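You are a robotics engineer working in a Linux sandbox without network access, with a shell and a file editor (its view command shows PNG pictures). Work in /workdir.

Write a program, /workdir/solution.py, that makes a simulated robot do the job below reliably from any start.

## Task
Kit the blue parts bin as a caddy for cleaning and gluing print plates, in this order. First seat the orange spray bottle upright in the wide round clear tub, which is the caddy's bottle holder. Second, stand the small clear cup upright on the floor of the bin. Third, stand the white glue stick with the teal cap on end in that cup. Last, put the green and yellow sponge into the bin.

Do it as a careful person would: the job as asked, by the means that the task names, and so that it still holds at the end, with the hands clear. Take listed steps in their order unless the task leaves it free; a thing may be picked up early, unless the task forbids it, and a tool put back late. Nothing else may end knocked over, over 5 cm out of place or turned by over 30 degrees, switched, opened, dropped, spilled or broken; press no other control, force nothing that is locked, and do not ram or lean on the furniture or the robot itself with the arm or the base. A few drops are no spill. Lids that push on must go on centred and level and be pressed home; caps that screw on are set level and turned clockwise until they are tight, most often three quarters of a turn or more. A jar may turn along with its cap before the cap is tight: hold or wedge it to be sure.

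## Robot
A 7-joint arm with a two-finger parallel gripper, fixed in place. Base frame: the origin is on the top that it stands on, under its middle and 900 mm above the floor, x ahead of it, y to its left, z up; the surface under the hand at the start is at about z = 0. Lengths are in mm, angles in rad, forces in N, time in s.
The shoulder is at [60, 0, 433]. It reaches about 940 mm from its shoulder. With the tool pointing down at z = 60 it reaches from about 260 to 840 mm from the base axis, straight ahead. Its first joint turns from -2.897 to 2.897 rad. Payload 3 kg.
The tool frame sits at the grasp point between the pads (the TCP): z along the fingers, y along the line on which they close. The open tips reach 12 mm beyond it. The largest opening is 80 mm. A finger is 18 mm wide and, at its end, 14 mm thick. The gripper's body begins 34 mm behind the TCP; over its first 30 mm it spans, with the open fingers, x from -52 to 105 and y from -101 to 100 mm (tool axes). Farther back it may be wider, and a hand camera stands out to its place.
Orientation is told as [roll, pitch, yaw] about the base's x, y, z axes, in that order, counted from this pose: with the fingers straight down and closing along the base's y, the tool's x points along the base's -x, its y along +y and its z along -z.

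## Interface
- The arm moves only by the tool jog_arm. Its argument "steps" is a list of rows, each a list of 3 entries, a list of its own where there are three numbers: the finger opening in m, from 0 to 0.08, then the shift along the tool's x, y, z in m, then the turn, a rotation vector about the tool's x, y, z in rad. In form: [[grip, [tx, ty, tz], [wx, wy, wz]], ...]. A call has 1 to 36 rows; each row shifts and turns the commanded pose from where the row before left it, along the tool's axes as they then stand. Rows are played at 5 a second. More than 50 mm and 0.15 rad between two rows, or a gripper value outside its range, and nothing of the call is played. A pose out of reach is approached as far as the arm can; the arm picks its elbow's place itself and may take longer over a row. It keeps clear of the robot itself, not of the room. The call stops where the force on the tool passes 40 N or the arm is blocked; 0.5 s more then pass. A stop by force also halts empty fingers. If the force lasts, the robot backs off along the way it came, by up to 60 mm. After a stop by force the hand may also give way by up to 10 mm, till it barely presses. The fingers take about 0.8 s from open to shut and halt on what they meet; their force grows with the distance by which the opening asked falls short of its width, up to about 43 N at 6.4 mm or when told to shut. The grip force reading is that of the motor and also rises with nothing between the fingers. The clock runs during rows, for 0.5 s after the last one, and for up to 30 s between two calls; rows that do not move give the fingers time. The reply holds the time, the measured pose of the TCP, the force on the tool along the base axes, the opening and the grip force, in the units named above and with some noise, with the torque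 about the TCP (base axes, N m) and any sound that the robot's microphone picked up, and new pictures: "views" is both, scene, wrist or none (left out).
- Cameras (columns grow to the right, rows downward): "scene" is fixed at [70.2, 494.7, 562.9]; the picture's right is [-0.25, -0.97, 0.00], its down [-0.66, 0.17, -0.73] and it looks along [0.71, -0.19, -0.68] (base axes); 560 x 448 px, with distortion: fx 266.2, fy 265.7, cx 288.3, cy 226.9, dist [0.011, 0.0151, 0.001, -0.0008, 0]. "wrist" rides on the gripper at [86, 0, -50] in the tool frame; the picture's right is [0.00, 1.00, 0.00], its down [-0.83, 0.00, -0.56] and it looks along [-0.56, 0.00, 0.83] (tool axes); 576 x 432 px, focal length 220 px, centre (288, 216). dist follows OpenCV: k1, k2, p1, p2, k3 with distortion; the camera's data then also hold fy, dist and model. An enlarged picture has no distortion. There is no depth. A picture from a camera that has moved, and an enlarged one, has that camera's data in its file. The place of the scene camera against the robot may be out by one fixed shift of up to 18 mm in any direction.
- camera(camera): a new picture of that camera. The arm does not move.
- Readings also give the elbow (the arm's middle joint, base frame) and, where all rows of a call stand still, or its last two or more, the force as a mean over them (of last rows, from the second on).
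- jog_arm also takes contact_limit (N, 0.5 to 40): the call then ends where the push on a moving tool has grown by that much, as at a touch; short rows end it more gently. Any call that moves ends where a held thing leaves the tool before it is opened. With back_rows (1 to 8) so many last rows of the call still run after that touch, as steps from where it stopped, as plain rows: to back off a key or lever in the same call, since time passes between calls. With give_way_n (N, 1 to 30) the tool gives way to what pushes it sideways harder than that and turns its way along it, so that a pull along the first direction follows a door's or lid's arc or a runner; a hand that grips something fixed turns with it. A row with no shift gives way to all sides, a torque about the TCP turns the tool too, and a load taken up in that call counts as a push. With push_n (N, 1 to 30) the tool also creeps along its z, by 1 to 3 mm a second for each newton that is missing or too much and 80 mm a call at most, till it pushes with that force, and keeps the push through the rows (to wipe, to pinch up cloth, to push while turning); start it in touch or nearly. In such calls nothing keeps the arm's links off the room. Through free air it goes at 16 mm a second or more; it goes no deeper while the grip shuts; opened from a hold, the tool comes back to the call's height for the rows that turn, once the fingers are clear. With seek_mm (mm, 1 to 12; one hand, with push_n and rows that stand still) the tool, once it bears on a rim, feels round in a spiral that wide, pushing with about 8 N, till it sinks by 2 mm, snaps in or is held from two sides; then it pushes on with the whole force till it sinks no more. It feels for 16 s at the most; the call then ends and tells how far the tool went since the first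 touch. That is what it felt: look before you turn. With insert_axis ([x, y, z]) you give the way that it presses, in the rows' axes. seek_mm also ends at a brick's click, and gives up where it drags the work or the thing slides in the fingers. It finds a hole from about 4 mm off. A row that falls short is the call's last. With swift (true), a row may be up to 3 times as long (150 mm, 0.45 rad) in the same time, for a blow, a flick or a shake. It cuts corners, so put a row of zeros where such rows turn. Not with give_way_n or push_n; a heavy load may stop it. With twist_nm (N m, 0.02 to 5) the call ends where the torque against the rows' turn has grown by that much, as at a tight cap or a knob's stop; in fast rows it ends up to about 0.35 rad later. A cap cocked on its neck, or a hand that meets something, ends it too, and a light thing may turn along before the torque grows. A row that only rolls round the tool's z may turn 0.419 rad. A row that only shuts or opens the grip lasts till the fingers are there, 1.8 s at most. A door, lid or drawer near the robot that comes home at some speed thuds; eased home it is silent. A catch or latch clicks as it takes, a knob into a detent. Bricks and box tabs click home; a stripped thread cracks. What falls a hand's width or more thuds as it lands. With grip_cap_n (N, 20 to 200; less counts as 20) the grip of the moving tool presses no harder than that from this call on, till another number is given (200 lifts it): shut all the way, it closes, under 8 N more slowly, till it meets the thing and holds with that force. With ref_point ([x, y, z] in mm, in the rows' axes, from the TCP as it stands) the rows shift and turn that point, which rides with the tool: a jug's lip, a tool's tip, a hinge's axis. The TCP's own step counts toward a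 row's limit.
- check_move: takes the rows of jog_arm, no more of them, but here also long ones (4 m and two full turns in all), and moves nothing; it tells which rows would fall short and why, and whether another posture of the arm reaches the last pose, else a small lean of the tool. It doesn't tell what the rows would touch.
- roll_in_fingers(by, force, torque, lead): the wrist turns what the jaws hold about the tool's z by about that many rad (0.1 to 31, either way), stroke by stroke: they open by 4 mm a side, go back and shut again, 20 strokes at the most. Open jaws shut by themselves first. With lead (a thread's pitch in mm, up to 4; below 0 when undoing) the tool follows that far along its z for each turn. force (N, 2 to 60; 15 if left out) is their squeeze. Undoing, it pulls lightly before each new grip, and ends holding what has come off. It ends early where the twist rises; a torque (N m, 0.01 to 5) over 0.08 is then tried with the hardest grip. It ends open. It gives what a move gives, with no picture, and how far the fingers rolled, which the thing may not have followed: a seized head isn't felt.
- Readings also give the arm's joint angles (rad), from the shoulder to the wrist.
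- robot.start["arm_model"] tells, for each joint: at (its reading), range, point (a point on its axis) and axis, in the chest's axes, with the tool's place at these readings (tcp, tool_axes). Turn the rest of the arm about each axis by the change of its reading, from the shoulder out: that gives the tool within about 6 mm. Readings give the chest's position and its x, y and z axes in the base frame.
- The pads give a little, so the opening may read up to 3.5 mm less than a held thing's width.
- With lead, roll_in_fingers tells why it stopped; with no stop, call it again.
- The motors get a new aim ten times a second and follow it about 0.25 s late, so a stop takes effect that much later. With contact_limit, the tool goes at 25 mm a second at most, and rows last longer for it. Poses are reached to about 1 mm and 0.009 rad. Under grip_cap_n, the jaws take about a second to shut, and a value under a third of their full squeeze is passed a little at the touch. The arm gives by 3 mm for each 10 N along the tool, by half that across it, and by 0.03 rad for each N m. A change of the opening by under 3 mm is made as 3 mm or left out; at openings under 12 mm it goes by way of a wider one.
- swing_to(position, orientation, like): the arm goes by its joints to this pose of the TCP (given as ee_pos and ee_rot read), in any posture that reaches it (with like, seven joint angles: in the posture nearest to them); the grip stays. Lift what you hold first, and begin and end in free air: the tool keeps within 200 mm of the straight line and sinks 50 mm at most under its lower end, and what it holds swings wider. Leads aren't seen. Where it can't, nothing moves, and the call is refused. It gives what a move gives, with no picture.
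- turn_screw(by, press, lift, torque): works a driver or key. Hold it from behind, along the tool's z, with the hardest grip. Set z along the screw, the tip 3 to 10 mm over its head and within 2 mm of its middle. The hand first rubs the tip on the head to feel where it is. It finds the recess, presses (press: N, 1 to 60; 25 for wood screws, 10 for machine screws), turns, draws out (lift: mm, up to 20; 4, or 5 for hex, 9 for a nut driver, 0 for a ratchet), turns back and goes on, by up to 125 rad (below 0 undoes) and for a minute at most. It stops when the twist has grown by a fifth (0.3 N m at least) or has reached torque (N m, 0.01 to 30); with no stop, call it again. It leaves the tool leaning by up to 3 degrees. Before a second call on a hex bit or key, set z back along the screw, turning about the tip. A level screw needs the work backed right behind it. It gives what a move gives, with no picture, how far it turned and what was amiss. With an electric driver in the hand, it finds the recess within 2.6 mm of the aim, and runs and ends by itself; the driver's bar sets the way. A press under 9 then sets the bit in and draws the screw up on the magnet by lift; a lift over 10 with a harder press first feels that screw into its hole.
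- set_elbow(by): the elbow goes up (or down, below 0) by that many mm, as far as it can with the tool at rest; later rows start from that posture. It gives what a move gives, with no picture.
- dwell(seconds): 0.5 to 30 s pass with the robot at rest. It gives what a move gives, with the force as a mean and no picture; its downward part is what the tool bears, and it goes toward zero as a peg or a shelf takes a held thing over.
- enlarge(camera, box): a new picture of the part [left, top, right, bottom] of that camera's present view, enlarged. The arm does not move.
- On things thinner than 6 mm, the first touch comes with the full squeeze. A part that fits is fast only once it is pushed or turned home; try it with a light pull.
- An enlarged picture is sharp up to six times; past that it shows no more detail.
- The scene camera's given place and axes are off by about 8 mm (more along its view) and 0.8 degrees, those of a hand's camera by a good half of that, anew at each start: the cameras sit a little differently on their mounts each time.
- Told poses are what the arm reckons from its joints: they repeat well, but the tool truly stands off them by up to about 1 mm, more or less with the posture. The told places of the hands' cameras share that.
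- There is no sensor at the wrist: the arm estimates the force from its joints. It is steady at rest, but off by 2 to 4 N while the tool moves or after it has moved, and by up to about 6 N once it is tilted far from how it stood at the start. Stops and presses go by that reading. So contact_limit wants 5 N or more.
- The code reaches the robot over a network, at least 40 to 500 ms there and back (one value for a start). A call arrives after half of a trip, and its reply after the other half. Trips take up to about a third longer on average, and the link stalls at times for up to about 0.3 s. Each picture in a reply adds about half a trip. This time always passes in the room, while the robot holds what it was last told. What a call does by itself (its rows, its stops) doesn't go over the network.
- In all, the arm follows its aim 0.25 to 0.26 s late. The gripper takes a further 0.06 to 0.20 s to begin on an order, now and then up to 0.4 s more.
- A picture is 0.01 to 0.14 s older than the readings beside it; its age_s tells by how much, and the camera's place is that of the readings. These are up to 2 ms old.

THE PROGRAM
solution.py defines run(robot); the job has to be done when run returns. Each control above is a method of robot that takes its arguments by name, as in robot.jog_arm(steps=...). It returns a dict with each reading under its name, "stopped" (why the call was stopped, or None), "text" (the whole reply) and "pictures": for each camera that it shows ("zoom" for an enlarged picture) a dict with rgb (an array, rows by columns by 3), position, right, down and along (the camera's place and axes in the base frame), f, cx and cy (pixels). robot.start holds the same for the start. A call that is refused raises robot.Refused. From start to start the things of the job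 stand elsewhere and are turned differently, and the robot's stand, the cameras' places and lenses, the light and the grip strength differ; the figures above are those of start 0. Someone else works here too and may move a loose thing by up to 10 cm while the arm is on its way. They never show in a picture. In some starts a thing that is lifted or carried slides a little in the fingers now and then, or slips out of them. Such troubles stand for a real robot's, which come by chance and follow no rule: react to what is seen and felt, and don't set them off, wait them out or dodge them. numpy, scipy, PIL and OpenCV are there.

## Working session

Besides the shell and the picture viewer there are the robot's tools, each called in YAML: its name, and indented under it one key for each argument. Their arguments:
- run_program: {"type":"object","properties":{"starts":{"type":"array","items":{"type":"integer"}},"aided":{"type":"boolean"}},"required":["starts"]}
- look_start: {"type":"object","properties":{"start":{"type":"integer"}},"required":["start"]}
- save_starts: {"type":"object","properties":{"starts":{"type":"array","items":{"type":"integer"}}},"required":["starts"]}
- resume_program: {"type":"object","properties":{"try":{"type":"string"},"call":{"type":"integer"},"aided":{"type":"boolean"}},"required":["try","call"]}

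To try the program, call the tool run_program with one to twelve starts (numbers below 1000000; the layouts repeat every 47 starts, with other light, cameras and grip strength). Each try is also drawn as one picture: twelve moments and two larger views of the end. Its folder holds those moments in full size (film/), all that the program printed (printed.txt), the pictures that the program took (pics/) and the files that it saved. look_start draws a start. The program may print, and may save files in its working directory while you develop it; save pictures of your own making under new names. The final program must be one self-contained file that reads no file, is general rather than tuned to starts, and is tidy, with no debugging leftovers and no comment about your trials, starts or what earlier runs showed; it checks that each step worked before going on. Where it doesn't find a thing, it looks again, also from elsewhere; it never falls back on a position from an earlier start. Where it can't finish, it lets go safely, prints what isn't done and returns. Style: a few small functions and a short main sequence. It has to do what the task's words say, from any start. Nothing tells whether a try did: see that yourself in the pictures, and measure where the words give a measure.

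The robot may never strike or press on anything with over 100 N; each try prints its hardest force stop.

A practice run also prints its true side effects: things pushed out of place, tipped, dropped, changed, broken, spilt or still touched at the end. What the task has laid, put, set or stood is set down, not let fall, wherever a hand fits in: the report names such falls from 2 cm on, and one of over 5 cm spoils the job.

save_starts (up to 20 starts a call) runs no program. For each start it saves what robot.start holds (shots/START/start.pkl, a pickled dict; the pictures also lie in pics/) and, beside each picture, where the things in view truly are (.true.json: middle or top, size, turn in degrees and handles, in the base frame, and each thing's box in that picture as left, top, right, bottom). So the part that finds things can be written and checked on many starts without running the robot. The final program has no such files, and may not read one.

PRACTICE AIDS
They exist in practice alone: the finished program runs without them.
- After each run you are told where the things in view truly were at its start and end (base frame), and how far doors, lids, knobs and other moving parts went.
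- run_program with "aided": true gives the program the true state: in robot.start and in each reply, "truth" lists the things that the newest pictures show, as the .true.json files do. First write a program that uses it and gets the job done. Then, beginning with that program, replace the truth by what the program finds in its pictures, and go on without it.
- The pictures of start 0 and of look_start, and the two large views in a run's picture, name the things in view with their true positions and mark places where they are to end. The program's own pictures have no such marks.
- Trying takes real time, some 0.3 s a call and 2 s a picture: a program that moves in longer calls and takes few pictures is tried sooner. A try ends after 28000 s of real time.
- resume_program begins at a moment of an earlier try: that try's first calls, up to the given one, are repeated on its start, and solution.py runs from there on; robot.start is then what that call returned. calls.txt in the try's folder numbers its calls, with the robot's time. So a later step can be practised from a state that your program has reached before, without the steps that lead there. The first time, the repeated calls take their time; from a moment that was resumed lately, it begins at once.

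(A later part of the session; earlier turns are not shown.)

View /workdir/m.png

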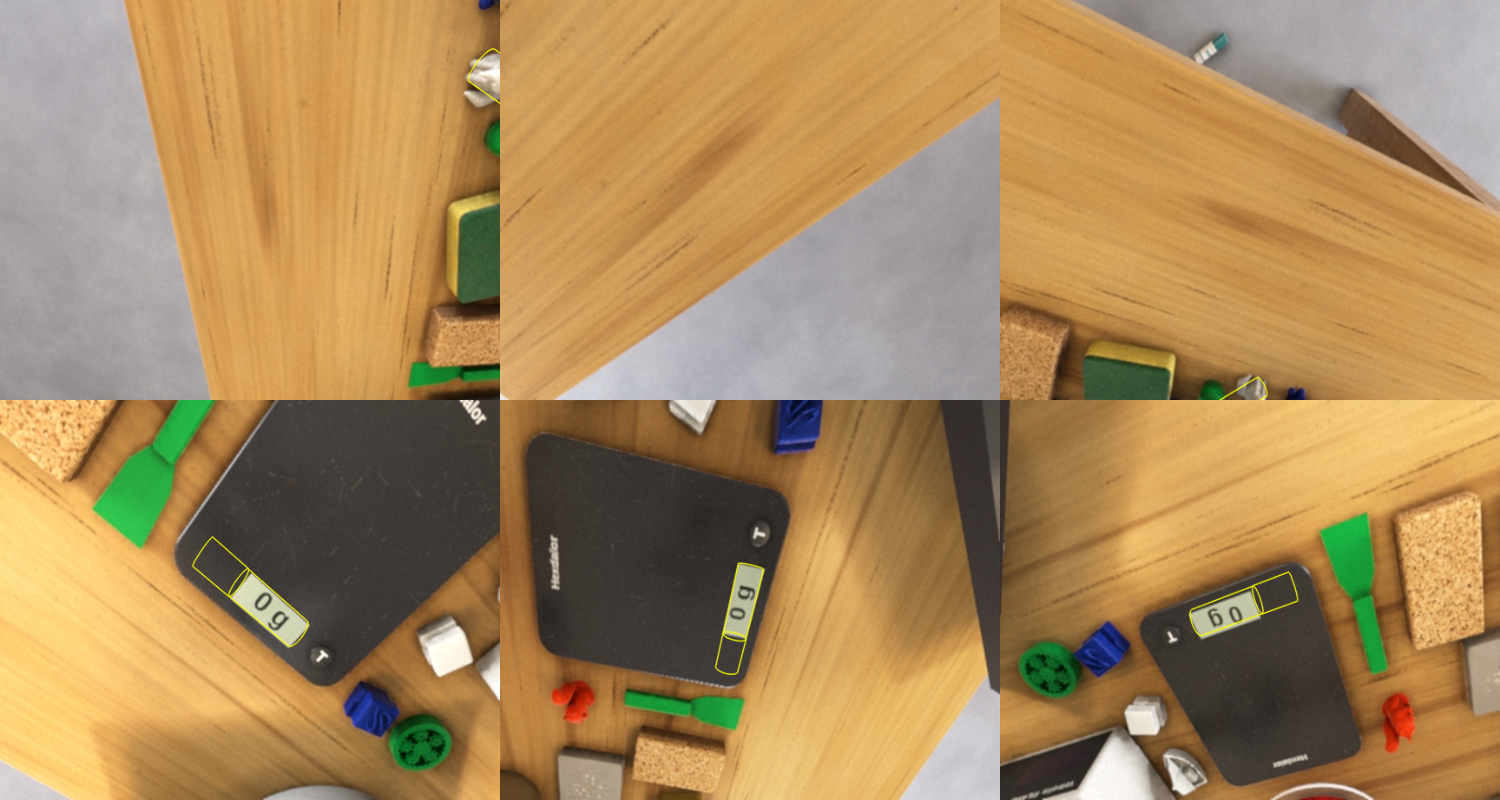

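```bash
cd /workdir && cat build.sh && wc -l dev/*.py && cat dev/p3_fit.py
```

```text
#!/bin/bash
cd /workdir; cat dev/p1_geom.py dev/p0_log.py dev/p2_plan.py dev/p3_fit.py dev/p3_see.py dev/p4_job.py $1 > solution.py; python3 -m py_compile solution.py
   47 dev/base.py
   22 dev/e1.py
   24 dev/e2.py
   15 dev/e3.py
   25 dev/e4.py
   23 dev/kin.py
   53 dev/p0_log.py
  179 dev/p1_geom.py
  259 dev/p2_plan.py
  195 dev/p3_fit.py
  186 dev/p3_see.py
   58 dev/p3_truth.py
  289 dev/p4_job.py
   31 dev/x_hook.py
   17 dev/x_lie.py
 1423 total
# ---------------------------------------------------------------- seeing

# log(red / green), log(blue / green); the last two only keep other things out of the rest
COLOURS = {"wood": (0.36, -0.69), "orange": (0.76, -1.25), "blue": (-0.38, 0.54), "white": (0.07, -0.14),
           "teal": (-0.58, -0.14), "green": (-0.33, -0.54), "yellow": (0.14, -0.9),
           "scarlet": (1.4, 0.0), "bright green": (-1.15, -0.8)}
CLOSE, WIDE = (8, 3, 1.2), (30, 14, 8, 3, 1.2)      # how far a fit reaches for edges, round by round
COMPASS = np.float32(ring(0, 1, count=32)[:, :2].T)


def chromaticity(rgb):
    logs = np.log(cv2.GaussianBlur(np.float32(rgb), (0, 0), 0.6) + 4)
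    return logs, logs[..., [0, 2]] - logs[..., 1:2]


def colour_cast(picture):
    """How far the bench's wood lies off its usual colour under this light and camera."""
    offsets = chromaticity(picture["rgb"])[1].reshape(-1, 2) - COLOURS["wood"]
    return np.median(np.vstack([offsets[(abs(offsets) < (0.15, 0.3)).all(1)], (0, 0)]), axis=0)


class View:
    """A picture of the hand's camera, as one map for each colour; `fingers` are corners of what blocks it."""

    def __init__(self, picture, fingers, cast, mount):
        self.told = np.eye(4)
        self.told[:3] = np.c_[picture["right"], picture["down"], picture["along"], picture["position"]]
        self.mount = mount
        self.focus, self.centre = picture["f"], np.float32([picture["cx"] - 0.5, picture["cy"] - 0.5])
        logs, chroma = chromaticity(picture["rgb"])
        red, green, blue = logs.transpose(2, 0, 1)
        offsets = np.float32([chroma - cast - colour for colour in COLOURS.values()])
        likeness = np.exp(-np.linalg.norm(offsets, axis=-1) / 0.04) + 1e-20
        self.maps = dict(zip(COLOURS, likeness / likeness.sum(0)))
        self.maps["white"] *= ((green - 4.0) / 0.5).clip(0, 1)
        self.maps["green"] *= (green - 2.4).clip(0, 1)
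        self.maps["bare"] = np.float32((np.linalg.norm(offsets[0] / (0.11, 0.26), axis=-1) < 1) & (red > 3.8))
        self.maps["red"] = red
        self.maps["cool"] = (blue - red + 1).clip(0, 1)             # blue that mirrors the bench turns grey
        self.maps["clear"] = -abs(red - 4.1) - abs(blue - red)      # clear plastic dulls what is behind it
        self.maps["shown"] = np.pad(np.ones_like(green)[2:-2, 2:-2], 2)
        for corners in fingers:
            cv2.fillConvexPoly(self.maps["shown"], cv2.convexHull(np.int32(self.project(corners)[0])), 0)

    def project(self, points):
        """Pixels and depths of points; those behind the camera land outside the picture."""
        local = np.float32(moved(np.linalg.inv(self.told @ self.mount), points))
        depth = local[..., 2:].clip(min=5)
        return np.float32(local[..., :2] / depth * self.focus + self.centre + 1e4 * (depth == 5)), depth

    def read(self, name, pixels):
        return map_coordinates(self.maps[name], [pixels[..., 1], pixels[..., 0]], order=1, mode="nearest")

    def border(self, colour, inside, outside):
        """From -1 to 1: how well a patch of that colour ends, or a rim runs, between each pair of pixels."""
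        if colour == "rim":
            across = np.multiply.outer(np.linspace(-0.5, 0.5, 5), outside - inside)
            over, along = (abs(np.diff(self.read("red", (inside + outside) / 2 + way), axis=0)).sum(0)
                           for way in (across, across[..., ::-1] * (1, -1)))
            return 1.3 * (over - along) / (over + along + 0.06)
        within, beyond = (self.read("cool" if colour == "blue" else colour, side) for side in (inside, outside))
        if colour == "clear":
            return np.tanh((within - beyond) / 0.1) * np.exp(-((within - beyond) / 1.3) ** 2)
        if colour == "white":
            beyond *= 1 - np.tanh(abs(self.read("red", inside) - self.read("red", outside)) / 0.3)
        return within - beyond


def silhouettes(pixels, count):
    """Points, outward normals and spacing along the convex outline of each set of pixels."""
    corners = np.take_along_axis(pixels, (pixels @ COMPASS).argmax(1)[..., None], 1)
    sides = np.roll(corners, -1, 1) - corners
    lengths = np.linalg.norm(sides, axis=2)
    ends = lengths.cumsum(1)
    at = (np.arange(count) + 0.5) / count * ends[:, -1:]
    side = np.arange(len(pixels))[:, None], (at[..., None] > ends[:, None]).sum(2)
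    along = unit(sides[side])
    points = corners[side] + along * (at - ends[side] + lengths[side])[..., None]
    return points, along[..., ::-1] * (1, -1), ends[:, -1:] / count


def fit_score(views, thing, poses, reach, count=60):
    """For each pose, the share of the thing's visible outlines along which its colours end, give or take `reach`."""
    found, expected = np.zeros(len(poses)), np.zeros(len(poses))
    for view in views:
        shapes = [(colour, *view.project(corners @ poses[:, :3, :3].transpose(0, 2, 1) + poses[:, None, :3, 3]))
                  for colour, corners in thing.parts if colour]
        solids = [shape for shape in shapes if shape[0] not in ("clear", "rim")]
        for colour, pixels, depth in shapes:
            scale = view.focus / depth.mean(1)
            points, normals, spacing = silhouettes(pixels, count)
            offsets = np.array([0.35, 1])[:, None, None, None] * normals * (reach * scale[..., None] + 0.5)
            step = view.border(colour, points - offsets, points + offsets)
            weight = spacing / scale * view.read("shown", points)
            for other_colour, other, other_depth in (shape for shape in solids if shape[1] is not pixels):
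                depth_inside = ((other @ COMPASS).max(1, keepdims=True) - points @ COMPASS).min(2) / scale
                hides = (other_colour == colour) | (other_depth.mean(1) < depth.mean(1))
                weight *= 1 - hides * (depth_inside / 2 + 0.5).clip(0, 1)
            found += (step.mean(0) * weight).sum(1)
            expected += weight.sum(1) + 0.05 * count * (spacing / scale)[:, 0] * (depth.min(1)[:, 0] > 5)
    return found / (expected + 1)


def refine(views, thing, place, reaches=CLOSE, tilting=False):
    """Climb to the best fit by sliding and turning the thing, or also tilting it; gives place and score."""
    lever = np.ptp(moved(place, thing.corners)[:, :2], axis=0).max() / 2 * np.pi / 180
    for reach in reaches:
        for stride in (reach / 2, reach / 5):
            strides = stride * block((0, -1, 1), (0, -1, 1), (0, -1, 1))
            shifts = np.array([pose(x, y, yaw=turn / lever) for x, y, turn in strides]
                              + [pose(z=z, pitch=a / lever, roll=b / lever) for z, a, b in strides if tilting])
            for _ in range(8):
                middle = pose(*thing.middle(place))
                trials = middle @ shifts @ np.linalg.inv(middle) @ place
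                scores = fit_score(views, thing, trials, reach)
                if scores.max() < scores[0] + 1e-4:
                    break
                place = trials[scores.argmax()]
    return place, fit_score(views, thing, place[None], 2.5)[0]


def cue(view, thing, points):
    """How much each point looks like the thing: in colour or, if it is clear, duller than what is around."""
    pixels = view.project(points)[0]
    if thing.clear:
        value = np.median([view.border("clear", pixels, view.project(points + offset)[0])
                           for offset in ring(0, 62, count=8)], axis=0)
    else:
        value = sum(view.read(colour, pixels) for colour in {part[0] for part in thing.parts} - {None, "white"})
    return (value - 0.2) * view.read("shown", pixels)


def likely_spots(views, thing, grid, height, reach):
    """Points round those of the grid above which the views hint most at the thing."""
    cues = np.mean([cue(view, thing, grid + (0, 0, height)) for view in views], axis=0)
    cues = cv2.GaussianBlur(cues, (0, 0), reach / 3, borderType=cv2.BORDER_CONSTANT)
    peaks = (cues == cv2.dilate(cues, np.ones((5, 5)))) & (cues >= cues.max() - 0.7 * abs(cues.max()))
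    spots = grid[peaks][np.argsort(-cues[peaks])[:10]]
    return (spots[:, None] + 1.3 * reach * block((0, -1, 1), (0, -1, 1), (0,))).reshape(-1, 3)


def search(views, thing, rests, frame, spans):
    """Fits with their scores, best first, among the ways of resting within `spans` along the frame's x and y."""
    xs, ys = (np.arange(-span, span + 1, 5) for span in spans)
    grid = moved(frame, block(xs, ys, (0,))).reshape(len(xs), len(ys), 3)
    corners = thing.parts[0][1]
    reach = max(np.ptp(corners[:, 1]) / 9, 9)
    fits = []
    for rest in rests:
        heart = moved(rest, corners).mean(0)
        spins = SPINS[:1] if thing.twins is SPINS and rest[2, 2] > 0.9 else SPINS
        everywhere = thing.clear and len(spins) == 1
        spots = grid[::2, ::2].reshape(-1, 3) if everywhere else likely_spots(views, thing, grid, heart[2], reach)
        poses = np.tile(spins @ pose(*-heart[:2]) @ rest, (len(spots), 1, 1))
        poses[:, :3, 3] += spots.repeat(len(spins), axis=0)
        scores = fit_score(views, thing, poses, reach, 20)
        for _ in range(4):
            best = poses[scores.argmax()]
            fits.append(refine(views, thing, best, (1.6 * reach, reach / 1.5, 3)))
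            scores[(abs(poses - best)[:, :3] < (0.5, 0.5, 0.5, 30)).all((1, 2))] = -1
    fits.sort(key=lambda fit: -fit[1])
    log("      search", thing.name, [(f[0][:3, 3].round().tolist(), round(f[1], 2)) for f in fits[:4]])
    return fits


def calibrate(views, middle):
    """The camera's true seat on the hand: that with which all views agree on the bench's grain."""
    line_up = np.arange(-450, 450, 3)
    bench = block(middle[0] + line_up, middle[1] + line_up, (0,)).reshape(len(line_up), -1, 3)

    def plan_views(name, seat):
        for view in views:
            view.mount = pose(*seat[:3], *seat[3:] / 6)
        return np.array([cv2.remap(view.maps[name], view.project(bench)[0], None, cv2.INTER_LINEAR) for view in views])

    def mismatch(seat):
        def smooth(image, mask, width):
            return cv2.GaussianBlur(image * mask, (0, 0), width) / (cv2.GaussianBlur(mask, (0, 0), width) + 1e-6)
        grain = masks * [smooth(image, mask, blur) - smooth(image, mask, 2 * blur)
                         for image, mask in zip(plan_views("red", seat), masks)]
        return (grain - grain.sum(0) / masks.sum(0).clip(min=1))[masks > 0]

    seat = np.zeros(6)
    for blur in (2.5, 1.2, 0.7):
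        masks = np.float32([cv2.erode(bare, np.ones((7, 7))) > 0.99 for bare in plan_views("bare", seat)])
        masks *= masks.sum(0) > 1
        for _ in range(5):
            error = mismatch(seat)
            slopes = np.array([mismatch(seat + nudge) - mismatch(seat - nudge) for nudge in np.eye(6) / 2])
            weighted = slopes / (1 + (error / (3 * np.median(abs(error)))) ** 2)
            seat -= 1.4 * np.linalg.solve(weighted @ slopes.T + 1e-4 * np.eye(6), weighted @ error)
    log("mount", seat.round(2))
    return pose(*seat[:3], *seat[3:] / 6)
```

```bash
cd /workdir && cat dev/p3_see.py
```

```text
def carve(views, places):
    """Where the bench is bare, and how high whatever else stands on it can be, given what was seen past it."""
    grid = block(*(corner + CELL * np.arange(count) for corner, count in zip(CORNER, CELLS)), (0,))
    levels = np.arange(0, 80, 10)
    free = np.zeros((len(levels), *CELLS), bool)
    for view in views:
        speckle = cv2.cornerMinEigenVal(view.maps["red"].copy(), 7)     # tells cork from the grain of wood
        bare = view.maps["bare"] * view.maps["shown"] * (speckle < 0.019 ** 2)
        for cells, level in zip(free, levels):
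            pixels, depth = view.project(grid.reshape(*CELLS, 3) + (0, 0, level))
            cells |= (cv2.remap(bare, pixels, None, cv2.INTER_LINEAR) > 0.99) & (depth[..., 0] < 620)
    loose = [(thing, place) for thing, place in places.items() if thing is not TUB]
    known = cv2.dilate(stamp(np.zeros(CELLS, np.float32), loose, 1), disc(12)) > 0
    heights = cv2.morphologyEx(np.float32(10 * (~free).cumprod(0).sum(0) * ~known), cv2.MORPH_OPEN, disc(6))
    bench = cv2.morphologyEx(np.uint8(free[0]), cv2.MORPH_CLOSE, disc(130))
    return bench & (heights == 0), heights * bench


class Eyes:
    """What the hand's camera has shown: the places of the things, the bare bench and the clutter on it."""

    SURE, PLAIN = 0.3, 0.45     # scores from which a fit is believed, and no better one is looked for

    def __init__(self, arm):
        self.arm = arm
        self.first = arm.robot.start["pictures"]["wrist"]
        self.cast = colour_cast(self.first)
        self.mount = pose()
        self.camera = np.linalg.inv(arm.tool) @ self.view(self.first).told
        self.places = {}
        self.snags = []         # where the fingers have met something unseen
        self.bare = self.clutter = None

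    def view(self, picture):
        fingers = moved(self.arm.tool, finger_points(self.arm.reading["width"]))
        return View(picture, fingers, self.cast, self.mount)

    def look(self):
        return self.view(self.arm.robot.camera(camera="wrist")["pictures"]["wrist"])

    def zoom(self, points):
        """An enlarged view that takes in the points, as far as the camera sees them."""
        local = moved(np.linalg.inv(self.arm.tool @ self.camera), points)
        centre = np.array([self.first["cx"], self.first["cy"]])
        pixels = local[:, :2] / local[:, 2:].clip(min=20) * self.first["f"] + centre
        low = (pixels.min(0) - 15).clip(0, 2 * centre - 100)
        box = np.r_[low, (pixels.max(0) + 15).clip(low + 100, 2 * centre)].astype(int).tolist()
        return self.view(self.arm.robot.enlarge(camera="wrist", box=box)["pictures"]["zoom"])

    def circle(self, centre, height):
        """Stop at three stations round a point, with the camera on another side each time."""
        for turn in (-75, 45, 165)[::1 if self.arm.joints[6] > -0.8 else -1]:
            station = pose(*centre[:2], height, bearing(centre) + turn) @ pose(-40) @ DOWN
            self.arm.travel(station, height)
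            yield

    def sweep(self, heading, radius, height):
        centre = moved(pose(*SHOULDER, heading), (radius, 0, 0))
        return [self.look() for _ in self.circle(centre, height)]

    def find_bin(self, views):
        """Its y is taken to lead away from the robot. False if the views do not show it."""
        fits = search(views, BIN, BIN.rests, pose(450), (750, 750))
        fits += [refine(views, BIN, self.places[BIN], WIDE)] if self.places else []
        place = max(fits, key=lambda fit: fit[1])[0]
        self.places[BIN] = place @ pose(yaw=180 * (within(place, pose(*SHOULDER))[1] > 0))
        log("bin", fmt(self.places[BIN]), fit_score(views, BIN, place[None], 25).round(2))
        return fit_score(views, BIN, place[None], 25)[0] > 0.2

    def scan(self, height):
        """Views along the free strip of bench that runs from the robot past the bin's side."""
        heading = bearing(SHOULDER + self.places[BIN][:3, 1])
        end = 130 - within(self.places[BIN], pose(*SHOULDER))[1]
        return [view for reach in (0.62 * end, end) for view in self.sweep(heading, reach, height)]

    def search_bench(self, views, thing, rests):
        return search(views, thing, rests, self.places[BIN] @ pose(200 * near_side(self.places), -220), (270, 520))

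    def survey(self):
        """Find the bin, then look over the bench before and beside it, away from the wall behind."""
        scene = self.arm.robot.start["pictures"]["scene"]
        if not (self.find_bin([self.view(self.first), View(scene, [], colour_cast(scene), pose())])
                or self.find_bin(self.sweep(bearing(self.arm.tool[:3, 3]), 310, 400))):
            raise Stuck("the bin is not to be seen")
        views = self.sweep(bearing(self.places[BIN][:3, 3]), 380, 390)
        self.find_bin(views)
        views += self.sweep(bearing(self.places[BIN][:3, 3]), radius(self.places[BIN]) - 60, 330) + self.scan(350)
        self.mount = calibrate(views, 0.8 * self.places[BIN][:2, 3])
        keep("mount", self.mount)
        for view in views:
            view.mount = self.mount
        self.find_bin(views)
        for thing in (BOTTLE, CUP, GLUE, SPONGE):
            self.places[thing], score = self.search_bench(views, thing, thing.rests[:1 + (thing is SPONGE)])[0]
            report("survey", thing, self.places[thing], score)
            if self.trust(thing, self.places[thing], score) < 1:
                self.find(thing)
        self.places[TUB] = search(views, TUB, [pose(z=FLOOR)], self.places[BIN], (20, 60))[0][0]
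        self.find(TUB)
        self.bare, self.clutter = carve(views, self.places)
        keep("maps", self.bare, self.clutter, dict(self.places))

    def trust(self, thing, place, score):
        """1 or more if the fit convinces; out on the bench, where much can pass for a clear thing, that takes more."""
        return score / (self.PLAIN if thing.clear and not over_bin(self.places, thing.middle(place)) else self.SURE)

    def confirm(self, thing):
        """From where the hand is: whether the thing is still at its place, which is made more exact."""
        expected = self.places[thing]
        place, score = refine([self.zoom(moved(expected, thing.corners))], thing, expected, (5, 2.5, 1.2))
        report("confirm", thing, place, score)
        if score < self.SURE or apart(place, expected) > 8:
            return False
        self.places[thing] = place
        return True

    def study(self, thing, expected):
        """Look from three sides at where the thing is expected, or at the bin if in there; gives place and score."""
        inside = over_bin(self.places, thing.middle(expected))
        centre = self.places[BIN][:3, 3] if inside else thing.middle(expected) * (1, 1, 0)
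        region = moved(self.places[BIN], BIN.corners) if inside else centre + block((-90, 90), (-90, 90), (0, 100))
        views = [self.zoom(np.vstack([region, moved(expected, thing.corners)])) for _ in self.circle(centre, HOVER + 20)]
        for other, place in self.places.items():
            if other is not thing and inside and over_bin(self.places, other.middle(place)):
                place, score = refine(views, other, place, WIDE if other is BIN else CLOSE)
                report("study", other, place, score)
                if score > self.SURE:
                    self.places[other] = place
        place, score = refine(views, thing, expected)
        report("study", thing, place, score)
        if score < self.PLAIN:
            fits = search(views, thing, [raised(rest, FLOOR * inside) for rest in thing.rests], pose(*centre), (130, 130))
            for start, tilting in [(fits[0][0], False)] + [(fit[0], True) for fit in fits[:3] if thing.grips]:
                fit = refine(views, thing, start, WIDE[1:] if tilting else CLOSE[1:], tilting)
                report("tilted" if tilting else "near by", thing, *fit)
                if fit[1] > score + 0.04 + 0.06 * tilting:
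                    place, score = fit
        return place, score

    def sightings(self, thing):
        """Fits where the thing should be, and then over the whole bench, each time from elsewhere."""
        yield self.study(thing, self.places[thing])
        for height in (380, 320):
            views = self.sweep(bearing(self.places[BIN][:3, 3]), 380, height) + self.scan(height)
            for place, _ in self.search_bench(views, thing, thing.rests)[:2]:
                yield self.study(thing, place)

    def find(self, thing):
        """Look until a fit convinces; failing that, go by the best one if it comes near."""
        best = 0.75
        for place, score in self.sightings(thing):
            if self.trust(thing, place, score) > best:
                best, self.places[thing] = self.trust(thing, place, score), place
            if best >= 1:
                break
        if best == 0.75:
            raise Stuck(f"the {thing.name} is not to be found")

    def sag(self, thing, place):
        """How far below `place` the held thing seems to hang, and how clearly it shows."""
        depths = np.arange(-10, 42, 1.5)
        trials = np.array([pose(x, y, -depth) @ place for depth in depths for x, y, _ in ring(0, 2, count=4)])
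        scores = fit_score([self.look()], thing, trials, 4).reshape(len(depths), -1).max(1)
        report("sag", thing, raised(place, -depths[scores.argmax()]), scores.max(), depths[scores.argmax()])
        return depths[scores.argmax()], scores.max()

    def note_snag(self):
        tip = self.arm.opening / 2 + 7
        self.snags += list(moved(self.arm.tool, block((0,), (-tip, tip), (12,))))

    def free_spots(self, thing):
        """Up to three bare places with room round them, on the robot's side of the bin, easy to reach."""
        others = [(other, place) for other, place in self.places.items() if other is not thing]
        room = CELL * cv2.distanceTransform(stamp(self.bare, others, 0), cv2.DIST_L2, 5)
        spots = CORNER + CELL * np.argwhere(room > 48)
        sides = (spots - self.places[BIN][:2, 3]) @ self.places[BIN][:2, 0] * near_side(self.places)
        merits = (3 * room[room > 48].clip(max=90) - abs(np.hypot(*(spots - SHOULDER[:2]).T) - 560)
                  - 0.3 * np.hypot(*(spots - self.places[thing][:2, 3]).T) - 1e4 * (sides < 100))
        chosen = []
        for spot in spots[np.argsort(-merits)[:(merits > -1e3).sum()]]:
            if len(chosen) < 3 and all(np.hypot(*(spot - other)) > 70 for other in chosen):
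                chosen.append(spot)
        log("   spots", [within(self.places[BIN], pose(*spot))[:2].round().tolist() for spot in chosen])
        return chosen
```

```bash
cd /workdir && cat dev/p4_job.py
```

```text
# ---------------------------------------------------------------- where things are to go

EASY_RADIUS = 808   # from the shoulder's axis; farther out the hand cannot stand upright in the bin


def radius(place):
    return np.hypot(*(place[:2, 3] - SHOULDER[:2]))


def bearing(point):
    return np.degrees(np.arctan2(point[1] - SHOULDER[1], point[0] - SHOULDER[0]))


def within(frame, place):
    return (np.linalg.inv(frame) @ place)[:3, 3]


def over_bin(places, point):
    return (abs(within(places[BIN], pose(*point))[:2]) < (74, 116)).all()


def bin_is_far(places):
    return radius(places[BIN] @ pose(y=45)) > EASY_RADIUS


def near_side(places):
    """The sign of the bin's x on the side that faces the robot."""
    return np.sign(within(places[BIN], pose(*SHOULDER))[0])


def tub_in_front(places):
    return within(places[BIN], places[TUB])[1] < 0


def tub_shove(places):
    """How the tub has to slide so that the free end of the bin is within reach."""
    y = within(places[BIN], places[TUB])[1]
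    return places[BIN][:3, 1] * (30 - y if bin_is_far(places) and y < 20 else 0)


def bottle_goals(places):
    """Across the bin if the hand is to work behind the bottle; else with the nozzle to the back."""
    seat = pose(*tub_shove(places)) @ places[BIN] @ pose(*within(places[BIN], places[TUB])) @ pose(z=FLOOR)
    if bin_is_far(places):
        return np.array([seat @ pose(yaw=yaw) for yaw in (60, 75, 90, 105)])
    return np.array([seat @ pose(yaw=yaw * near_side(places)) @ pose(y=-5, yaw=flip)
                     for yaw in (15, 30) for flip in (0, 180)])


def cup_goals(places):
    """The corner of the bin's free end on the robot's side, which leaves room for the sponge."""
    return places[BIN] @ pose(31 * near_side(places), 69 if tub_in_front(places) else -73, FLOOR) @ SPINS


def glue_goals(places):
    return pose(*places[CUP][:2, 3], 2 * FLOOR) @ SPINS


def sponge_goals(places):
    """On end beside the cup, wherever it stays clear of the walls and of what is in the bin."""
    points = np.unique(skirts(places, but=SPONGE)[:, :2].round(1), axis=0)

    def gap(spot):
        hull = cv2.convexHull(np.float32(moved(spot, SPONGE.corners)[:, :2]))
        near = points[np.hypot(*(points - spot[:2, 3]).T) < 60]
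        return min((-cv2.pointPolygonTest(hull, tuple(point), True) for point in near), default=60)

    spots = np.array([places[BIN] @ pose(-x * near_side(places), y, FLOOR) @ spin @ SPONGE.rests[0]
                      for x in range(20, 45, 4) for spin in SPINS
                      for y in (range(27, 80, 8) if tub_in_front(places) else range(-82, -30, 8))])
    gaps = np.array([gap(spot) for spot in spots])
    return spots[gaps >= min(5, gaps.max() - 2)]


def stands_in(thing, holder, leeway, lean):
    """A test of whether the thing stands on the holder's floor, near enough to its axis and to upright."""
    def test(places):
        x, y, z = within(places[holder], places[thing])
        return np.hypot(x, y) < leeway and z < 15 and places[thing][2, 2] > np.cos(np.radians(lean))
    return test


def in_bin(thing, places):
    return over_bin(places, thing.middle(places[thing]))


@dataclass
class Step:
    """One part of the job; `slack` is how far short of the floor the thing may be let go."""
    words: str
    thing: Thing
    goals: object
    slack: int
    done: object


STEPS = [
    Step("seat the spray bottle in the tub", BOTTLE, bottle_goals, 0, stands_in(BOTTLE, TUB, 25, 10)),
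    Step("stand the cup in the bin", CUP, cup_goals, 18,
         lambda places: in_bin(CUP, places) and stands_in(CUP, BIN, 110, 10)(places)),
    Step("stand the glue stick in the cup", GLUE, glue_goals, 10, stands_in(GLUE, CUP, 24, 28)),
    Step("put the sponge into the bin", SPONGE, sponge_goals, 17, lambda places: in_bin(SPONGE, places))]


# ---------------------------------------------------------------- choosing grasps

@dataclass
class Plan:
    """One pick and place: the grip, its grasp before and after closing, the twin that it takes, and its goal."""
    grip: Grip
    grasp: np.ndarray
    held: np.ndarray
    twin: np.ndarray
    goal: np.ndarray = None
    final: bool = True


def make_plan(step, eyes):
    """Straight to a goal if one grasp serves both ends well, else to a free spot on the bench; or None."""
    thing, room = step.thing, Room(eyes, step.thing)
    starts, goals = eyes.places[thing] @ thing.twins, step.goals(eyes.places)
    options = [(grip, *pair) for grip in thing.grips for pair in zip(grip.grasps, grip.settled or grip.grasps)]
    tipping = 4 if eyes.places[thing][2, 2] > 0.9 else np.inf
    here = np.array([room.risk(starts @ grasp, grip.opening) + (tipping if grip.settled else 0)
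                     for grip, grasp, _ in options])
    there = np.array([room.risk(raised(goals @ held, step.slack), grip.parting) for grip, _, held in options])
    take, leave = here.min(1, keepdims=True), there.min(1, keepdims=True)
    risks, final = take + there, True
    log("plan", thing.name, "take", take.min().round(1), "leave", leave.min().round(1), "direct", risks.min().round(1), risks.min(1).argmin())
    spots = eyes.free_spots(thing) if risks.min() > take.min() + leave.min() + 2 else []
    if spots:
        present = max(thing.rests, key=lambda rest: rest[2, :3] @ eyes.places[thing][2, :3])
        ways = [thing.rests[0]] + [present] * (present is not thing.rests[0])
        rests = np.array([pose(*spot) @ spin @ way for spot in spots for spin in SPINS for way in ways])
        between = np.array([room.risk(rests @ held, grip.opening) for grip, _, held in options])
        staged = take + between + (between + leave).min(0).clip(max=leave.min() + 12) + 1
        log("  staged", staged.min().round(1), staged.min(1).argmin(), take[staged.min(1).argmin()].round(1))
        if staged.min() < risks.min():
            risks, goals, final = staged, rests, False
    if risks.min() == np.inf:
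        return None
    best = risks.min(1).argmin()
    grip, grasp, held = options[best]
    turn = abs(posture(starts @ grasp)[2][:, 2:] - posture(goals @ held)[2][:, 2])
    twin, goal = divmod((here[best][:, None] + risks[best] + 0.06 * turn).argmin(), len(goals))
    return Plan(grip, grasp, held, thing.twins[twin], goals[goal], final)


# ---------------------------------------------------------------- the job

def let_go(arm, opening):
    arm.fingers(opening)
    arm.move(stand_off(arm.tool), 8)


def lower_load(arm, most):
    """Lower whatever is held, straight down, till it touches."""
    if arm.holding:
        arm.move(raised(arm.tool, -most), 5, contact_limit=8)


def pick(arm, eyes, thing, plan):
    """Close on the thing, looking again on the way down; False if it has moved or was missed."""
    def grasp():
        return eyes.places[thing] @ plan.twin @ plan.grasp

    arm.opening = plan.grip.opening
    if not (arm.travel(raised(stand_off(grasp()), 50)) and eyes.confirm(thing)
            and arm.move(stand_off(grasp())) and eyes.confirm(thing) and arm.move(stand_off(grasp()))):
        return False
    if arm.move(grasp(), 10, contact_limit=9):
        arm.fingers(plan.grip.closed, plan.grip)
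        log("GRIP", thing.name, arm.reading["width"], arm.reading["finger_force"])
        if arm.holding:
            return True
    else:
        eyes.note_snag()
    let_go(arm, plan.grip.opening)
    return False


def lift(arm, eyes, thing, plan):
    """Lift the gripped thing off the bench; False if it slides far in the fingers or out of them."""
    place = arm.tool @ np.linalg.inv(plan.twin @ plan.held)
    before, _ = eyes.sag(thing, place)
    if not (arm.move(raised(arm.tool, CARRY_GAP), 8) and arm.holding):
        return False
    after, score = eyes.sag(thing, raised(place, CARRY_GAP))
    return after - before < 10 or score < Eyes.SURE


def set_down(arm, room, thing, plan, goal, slack=0):
    """Carry the thing to the goal and lower it till it touches, or as far as the hand has room."""
    tool = goal @ plan.held
    heights = np.arange(-3, slack + 1.0)
    gaps = clearance(np.array([raised(tool, height) for height in heights]), plan.grip.parting, room.points)
    short = heights[np.argmax(gaps >= min(1.5, gaps.max()))]
    log("set down", thing.name, fmt(tool), "short by", short, "room", gaps[[0, -1]].round(1))
    load = moved(np.linalg.inv(plan.held), cloud(thing.corners))
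    if not (arm.carry(tool, load, room.relief) and arm.move(raised(tool, CARRY_GAP + short), 10, contact_limit=14)):
        return False
    arm.move(raised(tool, short), 5, contact_limit=8)
    return arm.holding


def shove_tub(arm, eyes, shove):
    """Slide the tub along the bin's floor with the bottle that is held in it."""
    start = raised(arm.tool, 5)
    arm.follow([start, pose(*(shove + 9 * unit(shove))) @ start, pose(*shove) @ start], 5)
    arm.move(raised(arm.tool, -8), 4, contact_limit=8)
    eyes.places[TUB] = pose(*shove) @ eyes.places[TUB]


def deliver(arm, eyes, step, plan):
    """Take the gripped thing to the plan's goal, or else back to where it came from, and let go."""
    thing, room = step.thing, Room(eyes, step.thing)
    left = eyes.places[thing] @ plan.twin
    shove = tub_shove(eyes.places) * (thing is BOTTLE and plan.final)
    blocked = False
    if not lift(arm, eyes, thing, plan):
        log("SLID", thing.name)
        lower_load(arm, CARRY_GAP)
    elif set_down(arm, room, thing, plan, pose(*-shove) @ plan.goal, step.slack * plan.final):
        left = plan.goal
        if shove.any():
            shove_tub(arm, eyes, shove)
    else:
        blocked = arm.holding
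        log("BLOCKED" if blocked else "LOST", thing.name)
        if blocked:
            eyes.note_snag()
        if not (blocked and set_down(arm, room, thing, plan, left)):
            left = thing.settled(arm.tool @ np.linalg.inv(plan.held))
            lower_load(arm, arm.tool[2, 3])
    let_go(arm, plan.grip.parting)
    eyes.places[thing] = left @ np.linalg.inv(plan.twin)
    if blocked:
        eyes.find(TUB)      # looks the whole bin over again


def carry_out(arm, eyes, step):
    thing = step.thing
    for _ in range(9):
        if step.done(eyes.places):
            return
        plan = make_plan(step, eyes)
        if plan: log("  grasp", fmt(plan.grasp), "goal in bin", fmt(np.linalg.inv(eyes.places[BIN]) @ plan.goal), plan.final)
        if plan and pick(arm, eyes, thing, plan):
            deliver(arm, eyes, step, plan)
        eyes.find(thing)
    if not step.done(eyes.places):
        raise Stuck(f"the {thing.name} did not get to its place")


def draw_bin_nearer(arm, eyes):
    """Slide a far bin a little toward the robot by its side wall."""
    grip, room = BIN.grips[0], Room(eyes, BIN)
    grasp = grip.grasps[room.risk(eyes.places[BIN] @ np.array(grip.grasps), grip.opening).argmin()]
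    if pick(arm, eyes, BIN, Plan(grip, grasp, grasp, pose())):
        slide = pose(*(eyes.places[BIN][:3, :3] @ [6 * near_side(eyes.places), -45, 0]))
        arm.move(slide @ arm.tool, 4)
        let_go(arm, grip.parting)
        for thing in (BIN, TUB):
            eyes.places[thing] = slide @ eyes.places[thing]
    eyes.find(TUB)


def run(robot):
    robot = Spy(robot)
    arm = Arm(robot)
    eyes = Eyes(arm)
    finished = []
    try:
        eyes.survey()
        if bin_is_far(eyes.places):
            draw_bin_nearer(arm, eyes)
        for step in STEPS:
            carry_out(arm, eyes, step)
            finished.append(step)
        for t, p in eyes.places.items(): log("END", t.name, fmt(np.linalg.inv(eyes.places[BIN]) @ p))
    except (Stuck, robot.Refused) as why:
        if arm.grip:
            lower_load(arm, arm.tool[2, 3])
            let_go(arm, arm.grip.parting)
        print("Stopped:", why)
    finally: pickle.dump(SHOTS, open("shots.pkl", "wb"))
    for step in STEPS:
        if step not in finished or not step.done(eyes.places):
            print("Not done:", step.words)
```

```bash
cd /workdir && cat dev/p1_geom.py dev/p0_log.py
```

```text
"""Kit the parts bin as a caddy: bottle in the tub, cup on the floor, glue stick in the cup, sponge.

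Lengths are in mm, angles in degrees unless named otherwise, and poses are 4x4 matrices in the
base frame. A grasp is the pose of the tool in the frame of the thing that it holds.
"""
from dataclasses import dataclass, field

import cv2
import numpy as np
from scipy.ndimage import map_coordinates, maximum_filter1d
from scipy.spatial.transform import Rotation


class Stuck(Exception):
    """A step cannot be finished."""


# ---------------------------------------------------------------- geometry

def pose(x=0.0, y=0.0, z=0.0, yaw=0.0, pitch=0.0, roll=0.0):
    matrix = np.eye(4)
    matrix[:3, :3] = Rotation.from_euler("xyz", [roll, pitch, yaw], degrees=True).as_matrix()
    matrix[:3, 3] = x, y, z
    return matrix


def moved(frame, points):
    return np.asarray(points, float) @ frame[:3, :3].T + frame[:3, 3]


def raised(frame, height):
    return pose(z=height) @ frame


def apart(a, b):
    return np.linalg.norm(a[:3, 3] - b[:3, 3])


def dot(a, b):
    return (a * b).sum(-1, keepdims=True)


def unit(v):
    return v / (np.linalg.norm(v, axis=-1, keepdims=True) + 1e-9)


def ring(z, rx, ry=None, x=0.0, count=24):
    angle = np.linspace(0, 2 * np.pi, count, endpoint=False)
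    return np.c_[x + rx * np.cos(angle), (ry or rx) * np.sin(angle), np.full(count, z)]


def rings(*levels):
    return np.vstack([ring(*level) for level in levels])


def slab(profile, half_width):
    """Corners of an (x, z) profile drawn out to both sides along y."""
    return np.array([(x, y, z) for x, z in profile for y in (-half_width, half_width)], float)


def block(xs, ys, zs):
    return np.array([(x, y, z) for x in xs for y in ys for z in zs], float)


def pad(x, y, zs):
    """A block with its upright edges cut off."""
    return np.vstack([block((-x, x), (3 - y, y - 3), zs), block((3 - x, x - 3), (-y, y), zs)])


def cloud(corners, spacing=20):
    """Points that fill the box round the corners."""
    return block(*(np.linspace(low, high, int((high - low) / spacing) + 2)
                   for low, high in zip(corners.min(0), corners.max(0))))


def outline(corners, spacing):
    """Evenly spaced points round the convex hull of 2D points."""
    hull = cv2.convexHull(np.float32(corners))[:, 0]
    hull = np.vstack([hull, hull[:1]])
    way = np.r_[0, np.linalg.norm(np.diff(hull, axis=0), axis=1).cumsum()]
    at = np.arange(0, way[-1], spacing)
    return np.c_[np.interp(at, way, hull[:, 0]), np.interp(at, way, hull[:, 1])]


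def skirt(corners):
    """Points on the curtain that hangs from a convex part: what a descending hand must miss."""
    edge = outline(corners[:, :2], 8)
    top = corners[:, 2].max()
    return np.vstack([np.c_[edge, np.full(len(edge), z)] for z in np.arange(top, top / 3, -16)])


# ---------------------------------------------------------------- the things

DOWN = pose(pitch=180)
SPINS = np.array([pose(yaw=yaw) for yaw in range(0, 360, 15)])


def grasps(point, leans):
    """Grasps that close along the y of `point`, lean toward its x, with the camera on either side."""
    return [point @ pose(pitch=lean) @ pose(yaw=flip) @ DOWN for lean in leans for flip in (0, 180)]


@dataclass
class Grip:
    """One way to hold a thing: the grasps, the widths it may read, the openings to come and go with, the most
    force, the opening to close to and, if closing tips the thing toward the hand, the grasps that result."""
    grasps: list
    widths: tuple
    opening: float
    parting: float
    force: float = 20
    closed: float = 0
    settled: list = None


@dataclass(eq=False)
class Thing:
    """Convex parts as (colour, corners), with the telling one first and no colour for those not looked at;
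    grips; the turns that leave its shape the same; its poses at rest, with the one it is set down in first."""
    name: str
    parts: list
    grips: list = field(default_factory=list)
    twins: np.ndarray = field(default_factory=lambda: SPINS[:1])
    rests: list = field(default_factory=lambda: [pose()])

    @property
    def corners(self):
        return np.vstack([corners for _, corners in self.parts])

    @property
    def clear(self):
        return self.parts[0][0] == "clear"

    def middle(self, place):
        return moved(place, self.corners.min(0) + np.ptp(self.corners, axis=0) / 2)

    def settled(self, place):
        """The pose at rest on the bench that is most like `place`."""
        ways = np.array([spin @ rest for spin in SPINS for rest in self.rests])
        return pose(*place[:2, 3]) @ ways[(ways[:, :3, :3] * place[:3, :3]).sum((1, 2)).argmax()]


LEANS = (0, 5, -5, 10, -10, 18, -18, 26, -26, 35, -35, 45, -45)

BOTTLE = Thing("spray bottle", [
    ("orange", rings((0, 40, 25), (80, 41, 25.5), (134, 14))),
    ("white", np.vstack([slab([(-20, 186), (-20, 219), (43, 222), (43, 202)], 12),
                         slab([(-40, 185), (-32, 212), (-22, 221), (43, 224)], 8)])),
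    ("orange", block((43, 55), (-7.5, 7.5), (203, 217))),
    (None, rings((135, 14), (152, 17), (175, 17))),
    (None, slab([(32, 192), (42, 192), (48, 170), (46, 150), (41, 150)], 6))],
    [Grip(grasps(pose(z=200), LEANS[:5]) + grasps(pose(z=205), LEANS[5:9]) + grasps(pose(z=212), LEANS[9:11])
          + grasps(pose(x=-14, z=208), (-35, -45, -55)) + grasps(pose(x=-26, z=204), (-60, -70)), (19, 30), 64, 44, 200),
     Grip(grasps(pose(z=139, yaw=90), (75, -75, 90, -90)), (22, 40), 52, 52, 200)],
    rests=[pose(), pose(z=26, roll=90), pose(z=26, roll=-90)])
CUP = Thing("cup", [("clear", rings((0, 28), (85, 36.3))), ("rim", ring(85, 35.2))],
            [Grip(grasps(pose(y=34.5, z=76), LEANS[:5]) + grasps(pose(y=34.5, z=80), LEANS[5:]), (1, 9), 30, 8),
             Grip(grasps(pose(x=6, z=60), (75, 90, 105)), (45, 74), 80, 80),
             Grip([grasp for y, z in ((45, 72), (55, 68), (65, 65)) for grasp in grasps(pose(y=y, z=z, roll=-31), (0,))],
                  (1, 9), 80, 8, settled=3 * grasps(pose(y=34.5, z=76), (0,)))], SPINS,
            [pose(), pose(z=28, pitch=-84.4)])
GLUE = Thing("glue stick", [("teal", rings((62, 12.3), (96, 12.3))), ("white", rings((0, 12), (62, 12)))],
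             [Grip(grasps(pose(z=87), LEANS) + grasps(pose(x=6, z=80), (55, 65, 75, 90, 105)), (19, 28), 56, 30, 25),
              Grip(grasps(pose(x=6, z=50), (60, 75, 90, 115)) + grasps(pose(x=6, z=15), (90, 115)), (19, 28), 44, 44, 25)], SPINS,
             [pose(), pose(z=12, pitch=-90)])
SPONGE = Thing("sponge", [("yellow", pad(45, 31, (-17, 8))), ("green", pad(45, 31, (8, 16)))],
               [Grip(grasps(pose(x=30, z=7), (0, 10, 20, 30)) + grasps(pose(x=8, z=7), (0, 25, -25)), (38, 66), 70, 80, 200, 40),
                Grip([grasp for y in (0, -17, 17)
                      for grasp in grasps(pose(39, y, pitch=90) @ pose(yaw=90), LEANS[:5] + (-45, 45))], (15, 38), 60, 46, 200, 17)],
               np.array([pose(yaw=yaw, roll=roll) for yaw in (0, 180) for roll in (0, 180)]),
               [pose(z=48, pitch=-90), pose(z=16.5), pose(z=16.5, roll=180), pose(z=32, roll=90)])
TUB = Thing("tub", [("clear", rings((0, 51), (83, 56))), ("rim", ring(82, 55))], twins=SPINS)
BIN = Thing("bin", [("blue", np.vstack([block((-71, 71), (-112, 112), (0,)), block((-75.5, 75.5), (-117.5, 117.5), (125,))])),
                    (None, block((-72, 72), (-114, 114), (0, 125)))],
            [Grip([grasp for x in (-73.5, 73.5) for y in (-85, -55, -25)
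                   for grasp in grasps(pose(x, y, 117, yaw=90), (0,))], (1, 9), 26, 26, 30)])
FLOOR = 4           # thickness of the floors of bin, tub and cup


# ---------------------------------------------------------------- DEV
import pickle, time, warnings
warnings.filterwarnings('ignore')
SHOTS = []
def log(*a):
    out = []
    for v in a:
        if isinstance(v, dict) and "ee_pos" in v:
            out.append(f"t={v['time']} p={v['ee_pos']} r={v['ee_rot']} F={v['force']} w={v['width']} ff={v['finger_force']} q={np.round(v['joint angles'],2).tolist()}" + (f" STOP {v['stopped']}" if v['stopped'] else ""))
            extra = [l for l in v["text"].split("\n") if l.split(":")[0] not in ("time","ee_pos","ee_rot","force","ft_torque","width","finger_force","joint angles","elbow","chest position","chest axes") and not l.startswith("joints allow") and "mean" not in l and l != v['stopped']]
            if extra: out.append("TEXT " + " | ".join(extra))
        else: out.append(str(v))
    with open("log.txt", "a") as f: f.write(" ".join(out) + "\n")
def fmt(T):
    return f"{T[:3,3].round(1).tolist()} rpy{Rotation.from_matrix(T[:3,:3]).as_euler('xyz',degrees=True).round(1).tolist()}"


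NAMES={"alcohol spray bottle":BOTTLE,"rinsing cup":CUP,"glue stick":GLUE,"sponge":SPONGE,"parts bin":BIN,"sample tub":TUB}
def true_pose(t):
    thing=NAMES[t["name"]]
    if thing is SPONGE:
        c=np.array(t["corners"]); e=[c[1]-c[0],c[2]-c[1]]; e.sort(key=lambda v:-np.hypot(*v[:2]))
        yaw=np.degrees(np.arctan2(e[0][1],e[0][0]))
        if t["top_z"]-t["centre"][2]>38: return pose(*t["centre"],yaw+90,-90)
        if t["top_z"]-t["centre"][2]>26: return pose(*t["centre"],yaw,0,90)
        return pose(*t["centre"],yaw)
    p=pose(*t["centre"][:2],t["foot_top_z"][0],t["yaw"])
    if thing is BOTTLE: p=p@pose(yaw=180)@pose(x=-7.5)
    return p
TRUTH = {}
class Spy:
    def __init__(s, robot): s.r = robot; s.start = robot.start; s.last = robot.start; s.note(robot.start)
    def note(s, r):
        for t in r.get("truth") or []:
            if t["name"] in NAMES and "centre" in t: TRUTH[t["name"]] = t
    def __getattr__(s, name):
        f = getattr(s.r, name)
        if name == "Refused": return f
        def g(**k):
            r = f(**k); s.note(r)
            for p in (r.get("pictures") or {}).values():
                p = dict(p); p["png"] = cv2.imencode(".jpg" if 0 else ".png", p.pop("rgb"))[1]
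                SHOTS.append(dict(tag=name, pic=p, ee=(s.last["ee_pos"], s.last["ee_rot"]), width=s.last["width"], truth=dict(TRUTH)))
            if "ee_pos" in r: s.last = r
            return r
        return g
def keep(tag, *a): SHOTS.append(dict(tag=tag, data=[{k.name: v for k, v in x.items()} if isinstance(x, dict) else x for x in a]))
def report(tag, thing, place, score, *more):
    t = [t for n, t in TRUTH.items() if NAMES[n] is thing]; e = ""
    if t:
        T = true_pose(t[0]); d = thing.middle(place) - (t[0]["centre"] if (t[0].get("tilt") or 0) > 20 else thing.middle(T))
        e = f"err {d.round(1).tolist()}" + (f" yaw {np.degrees(np.arctan2(*(place[:3,:3] @ T[:3,:3].T)[1::-1,0])):.1f}" if thing.twins is not SPINS else "") + (f" tilt {t[0]['tilt']}" if t[0].get("tilt") else "")
    log("see", f"#{len(SHOTS)}", tag, thing.name, f"{score:.2f}", fmt(place), e, *more)
```

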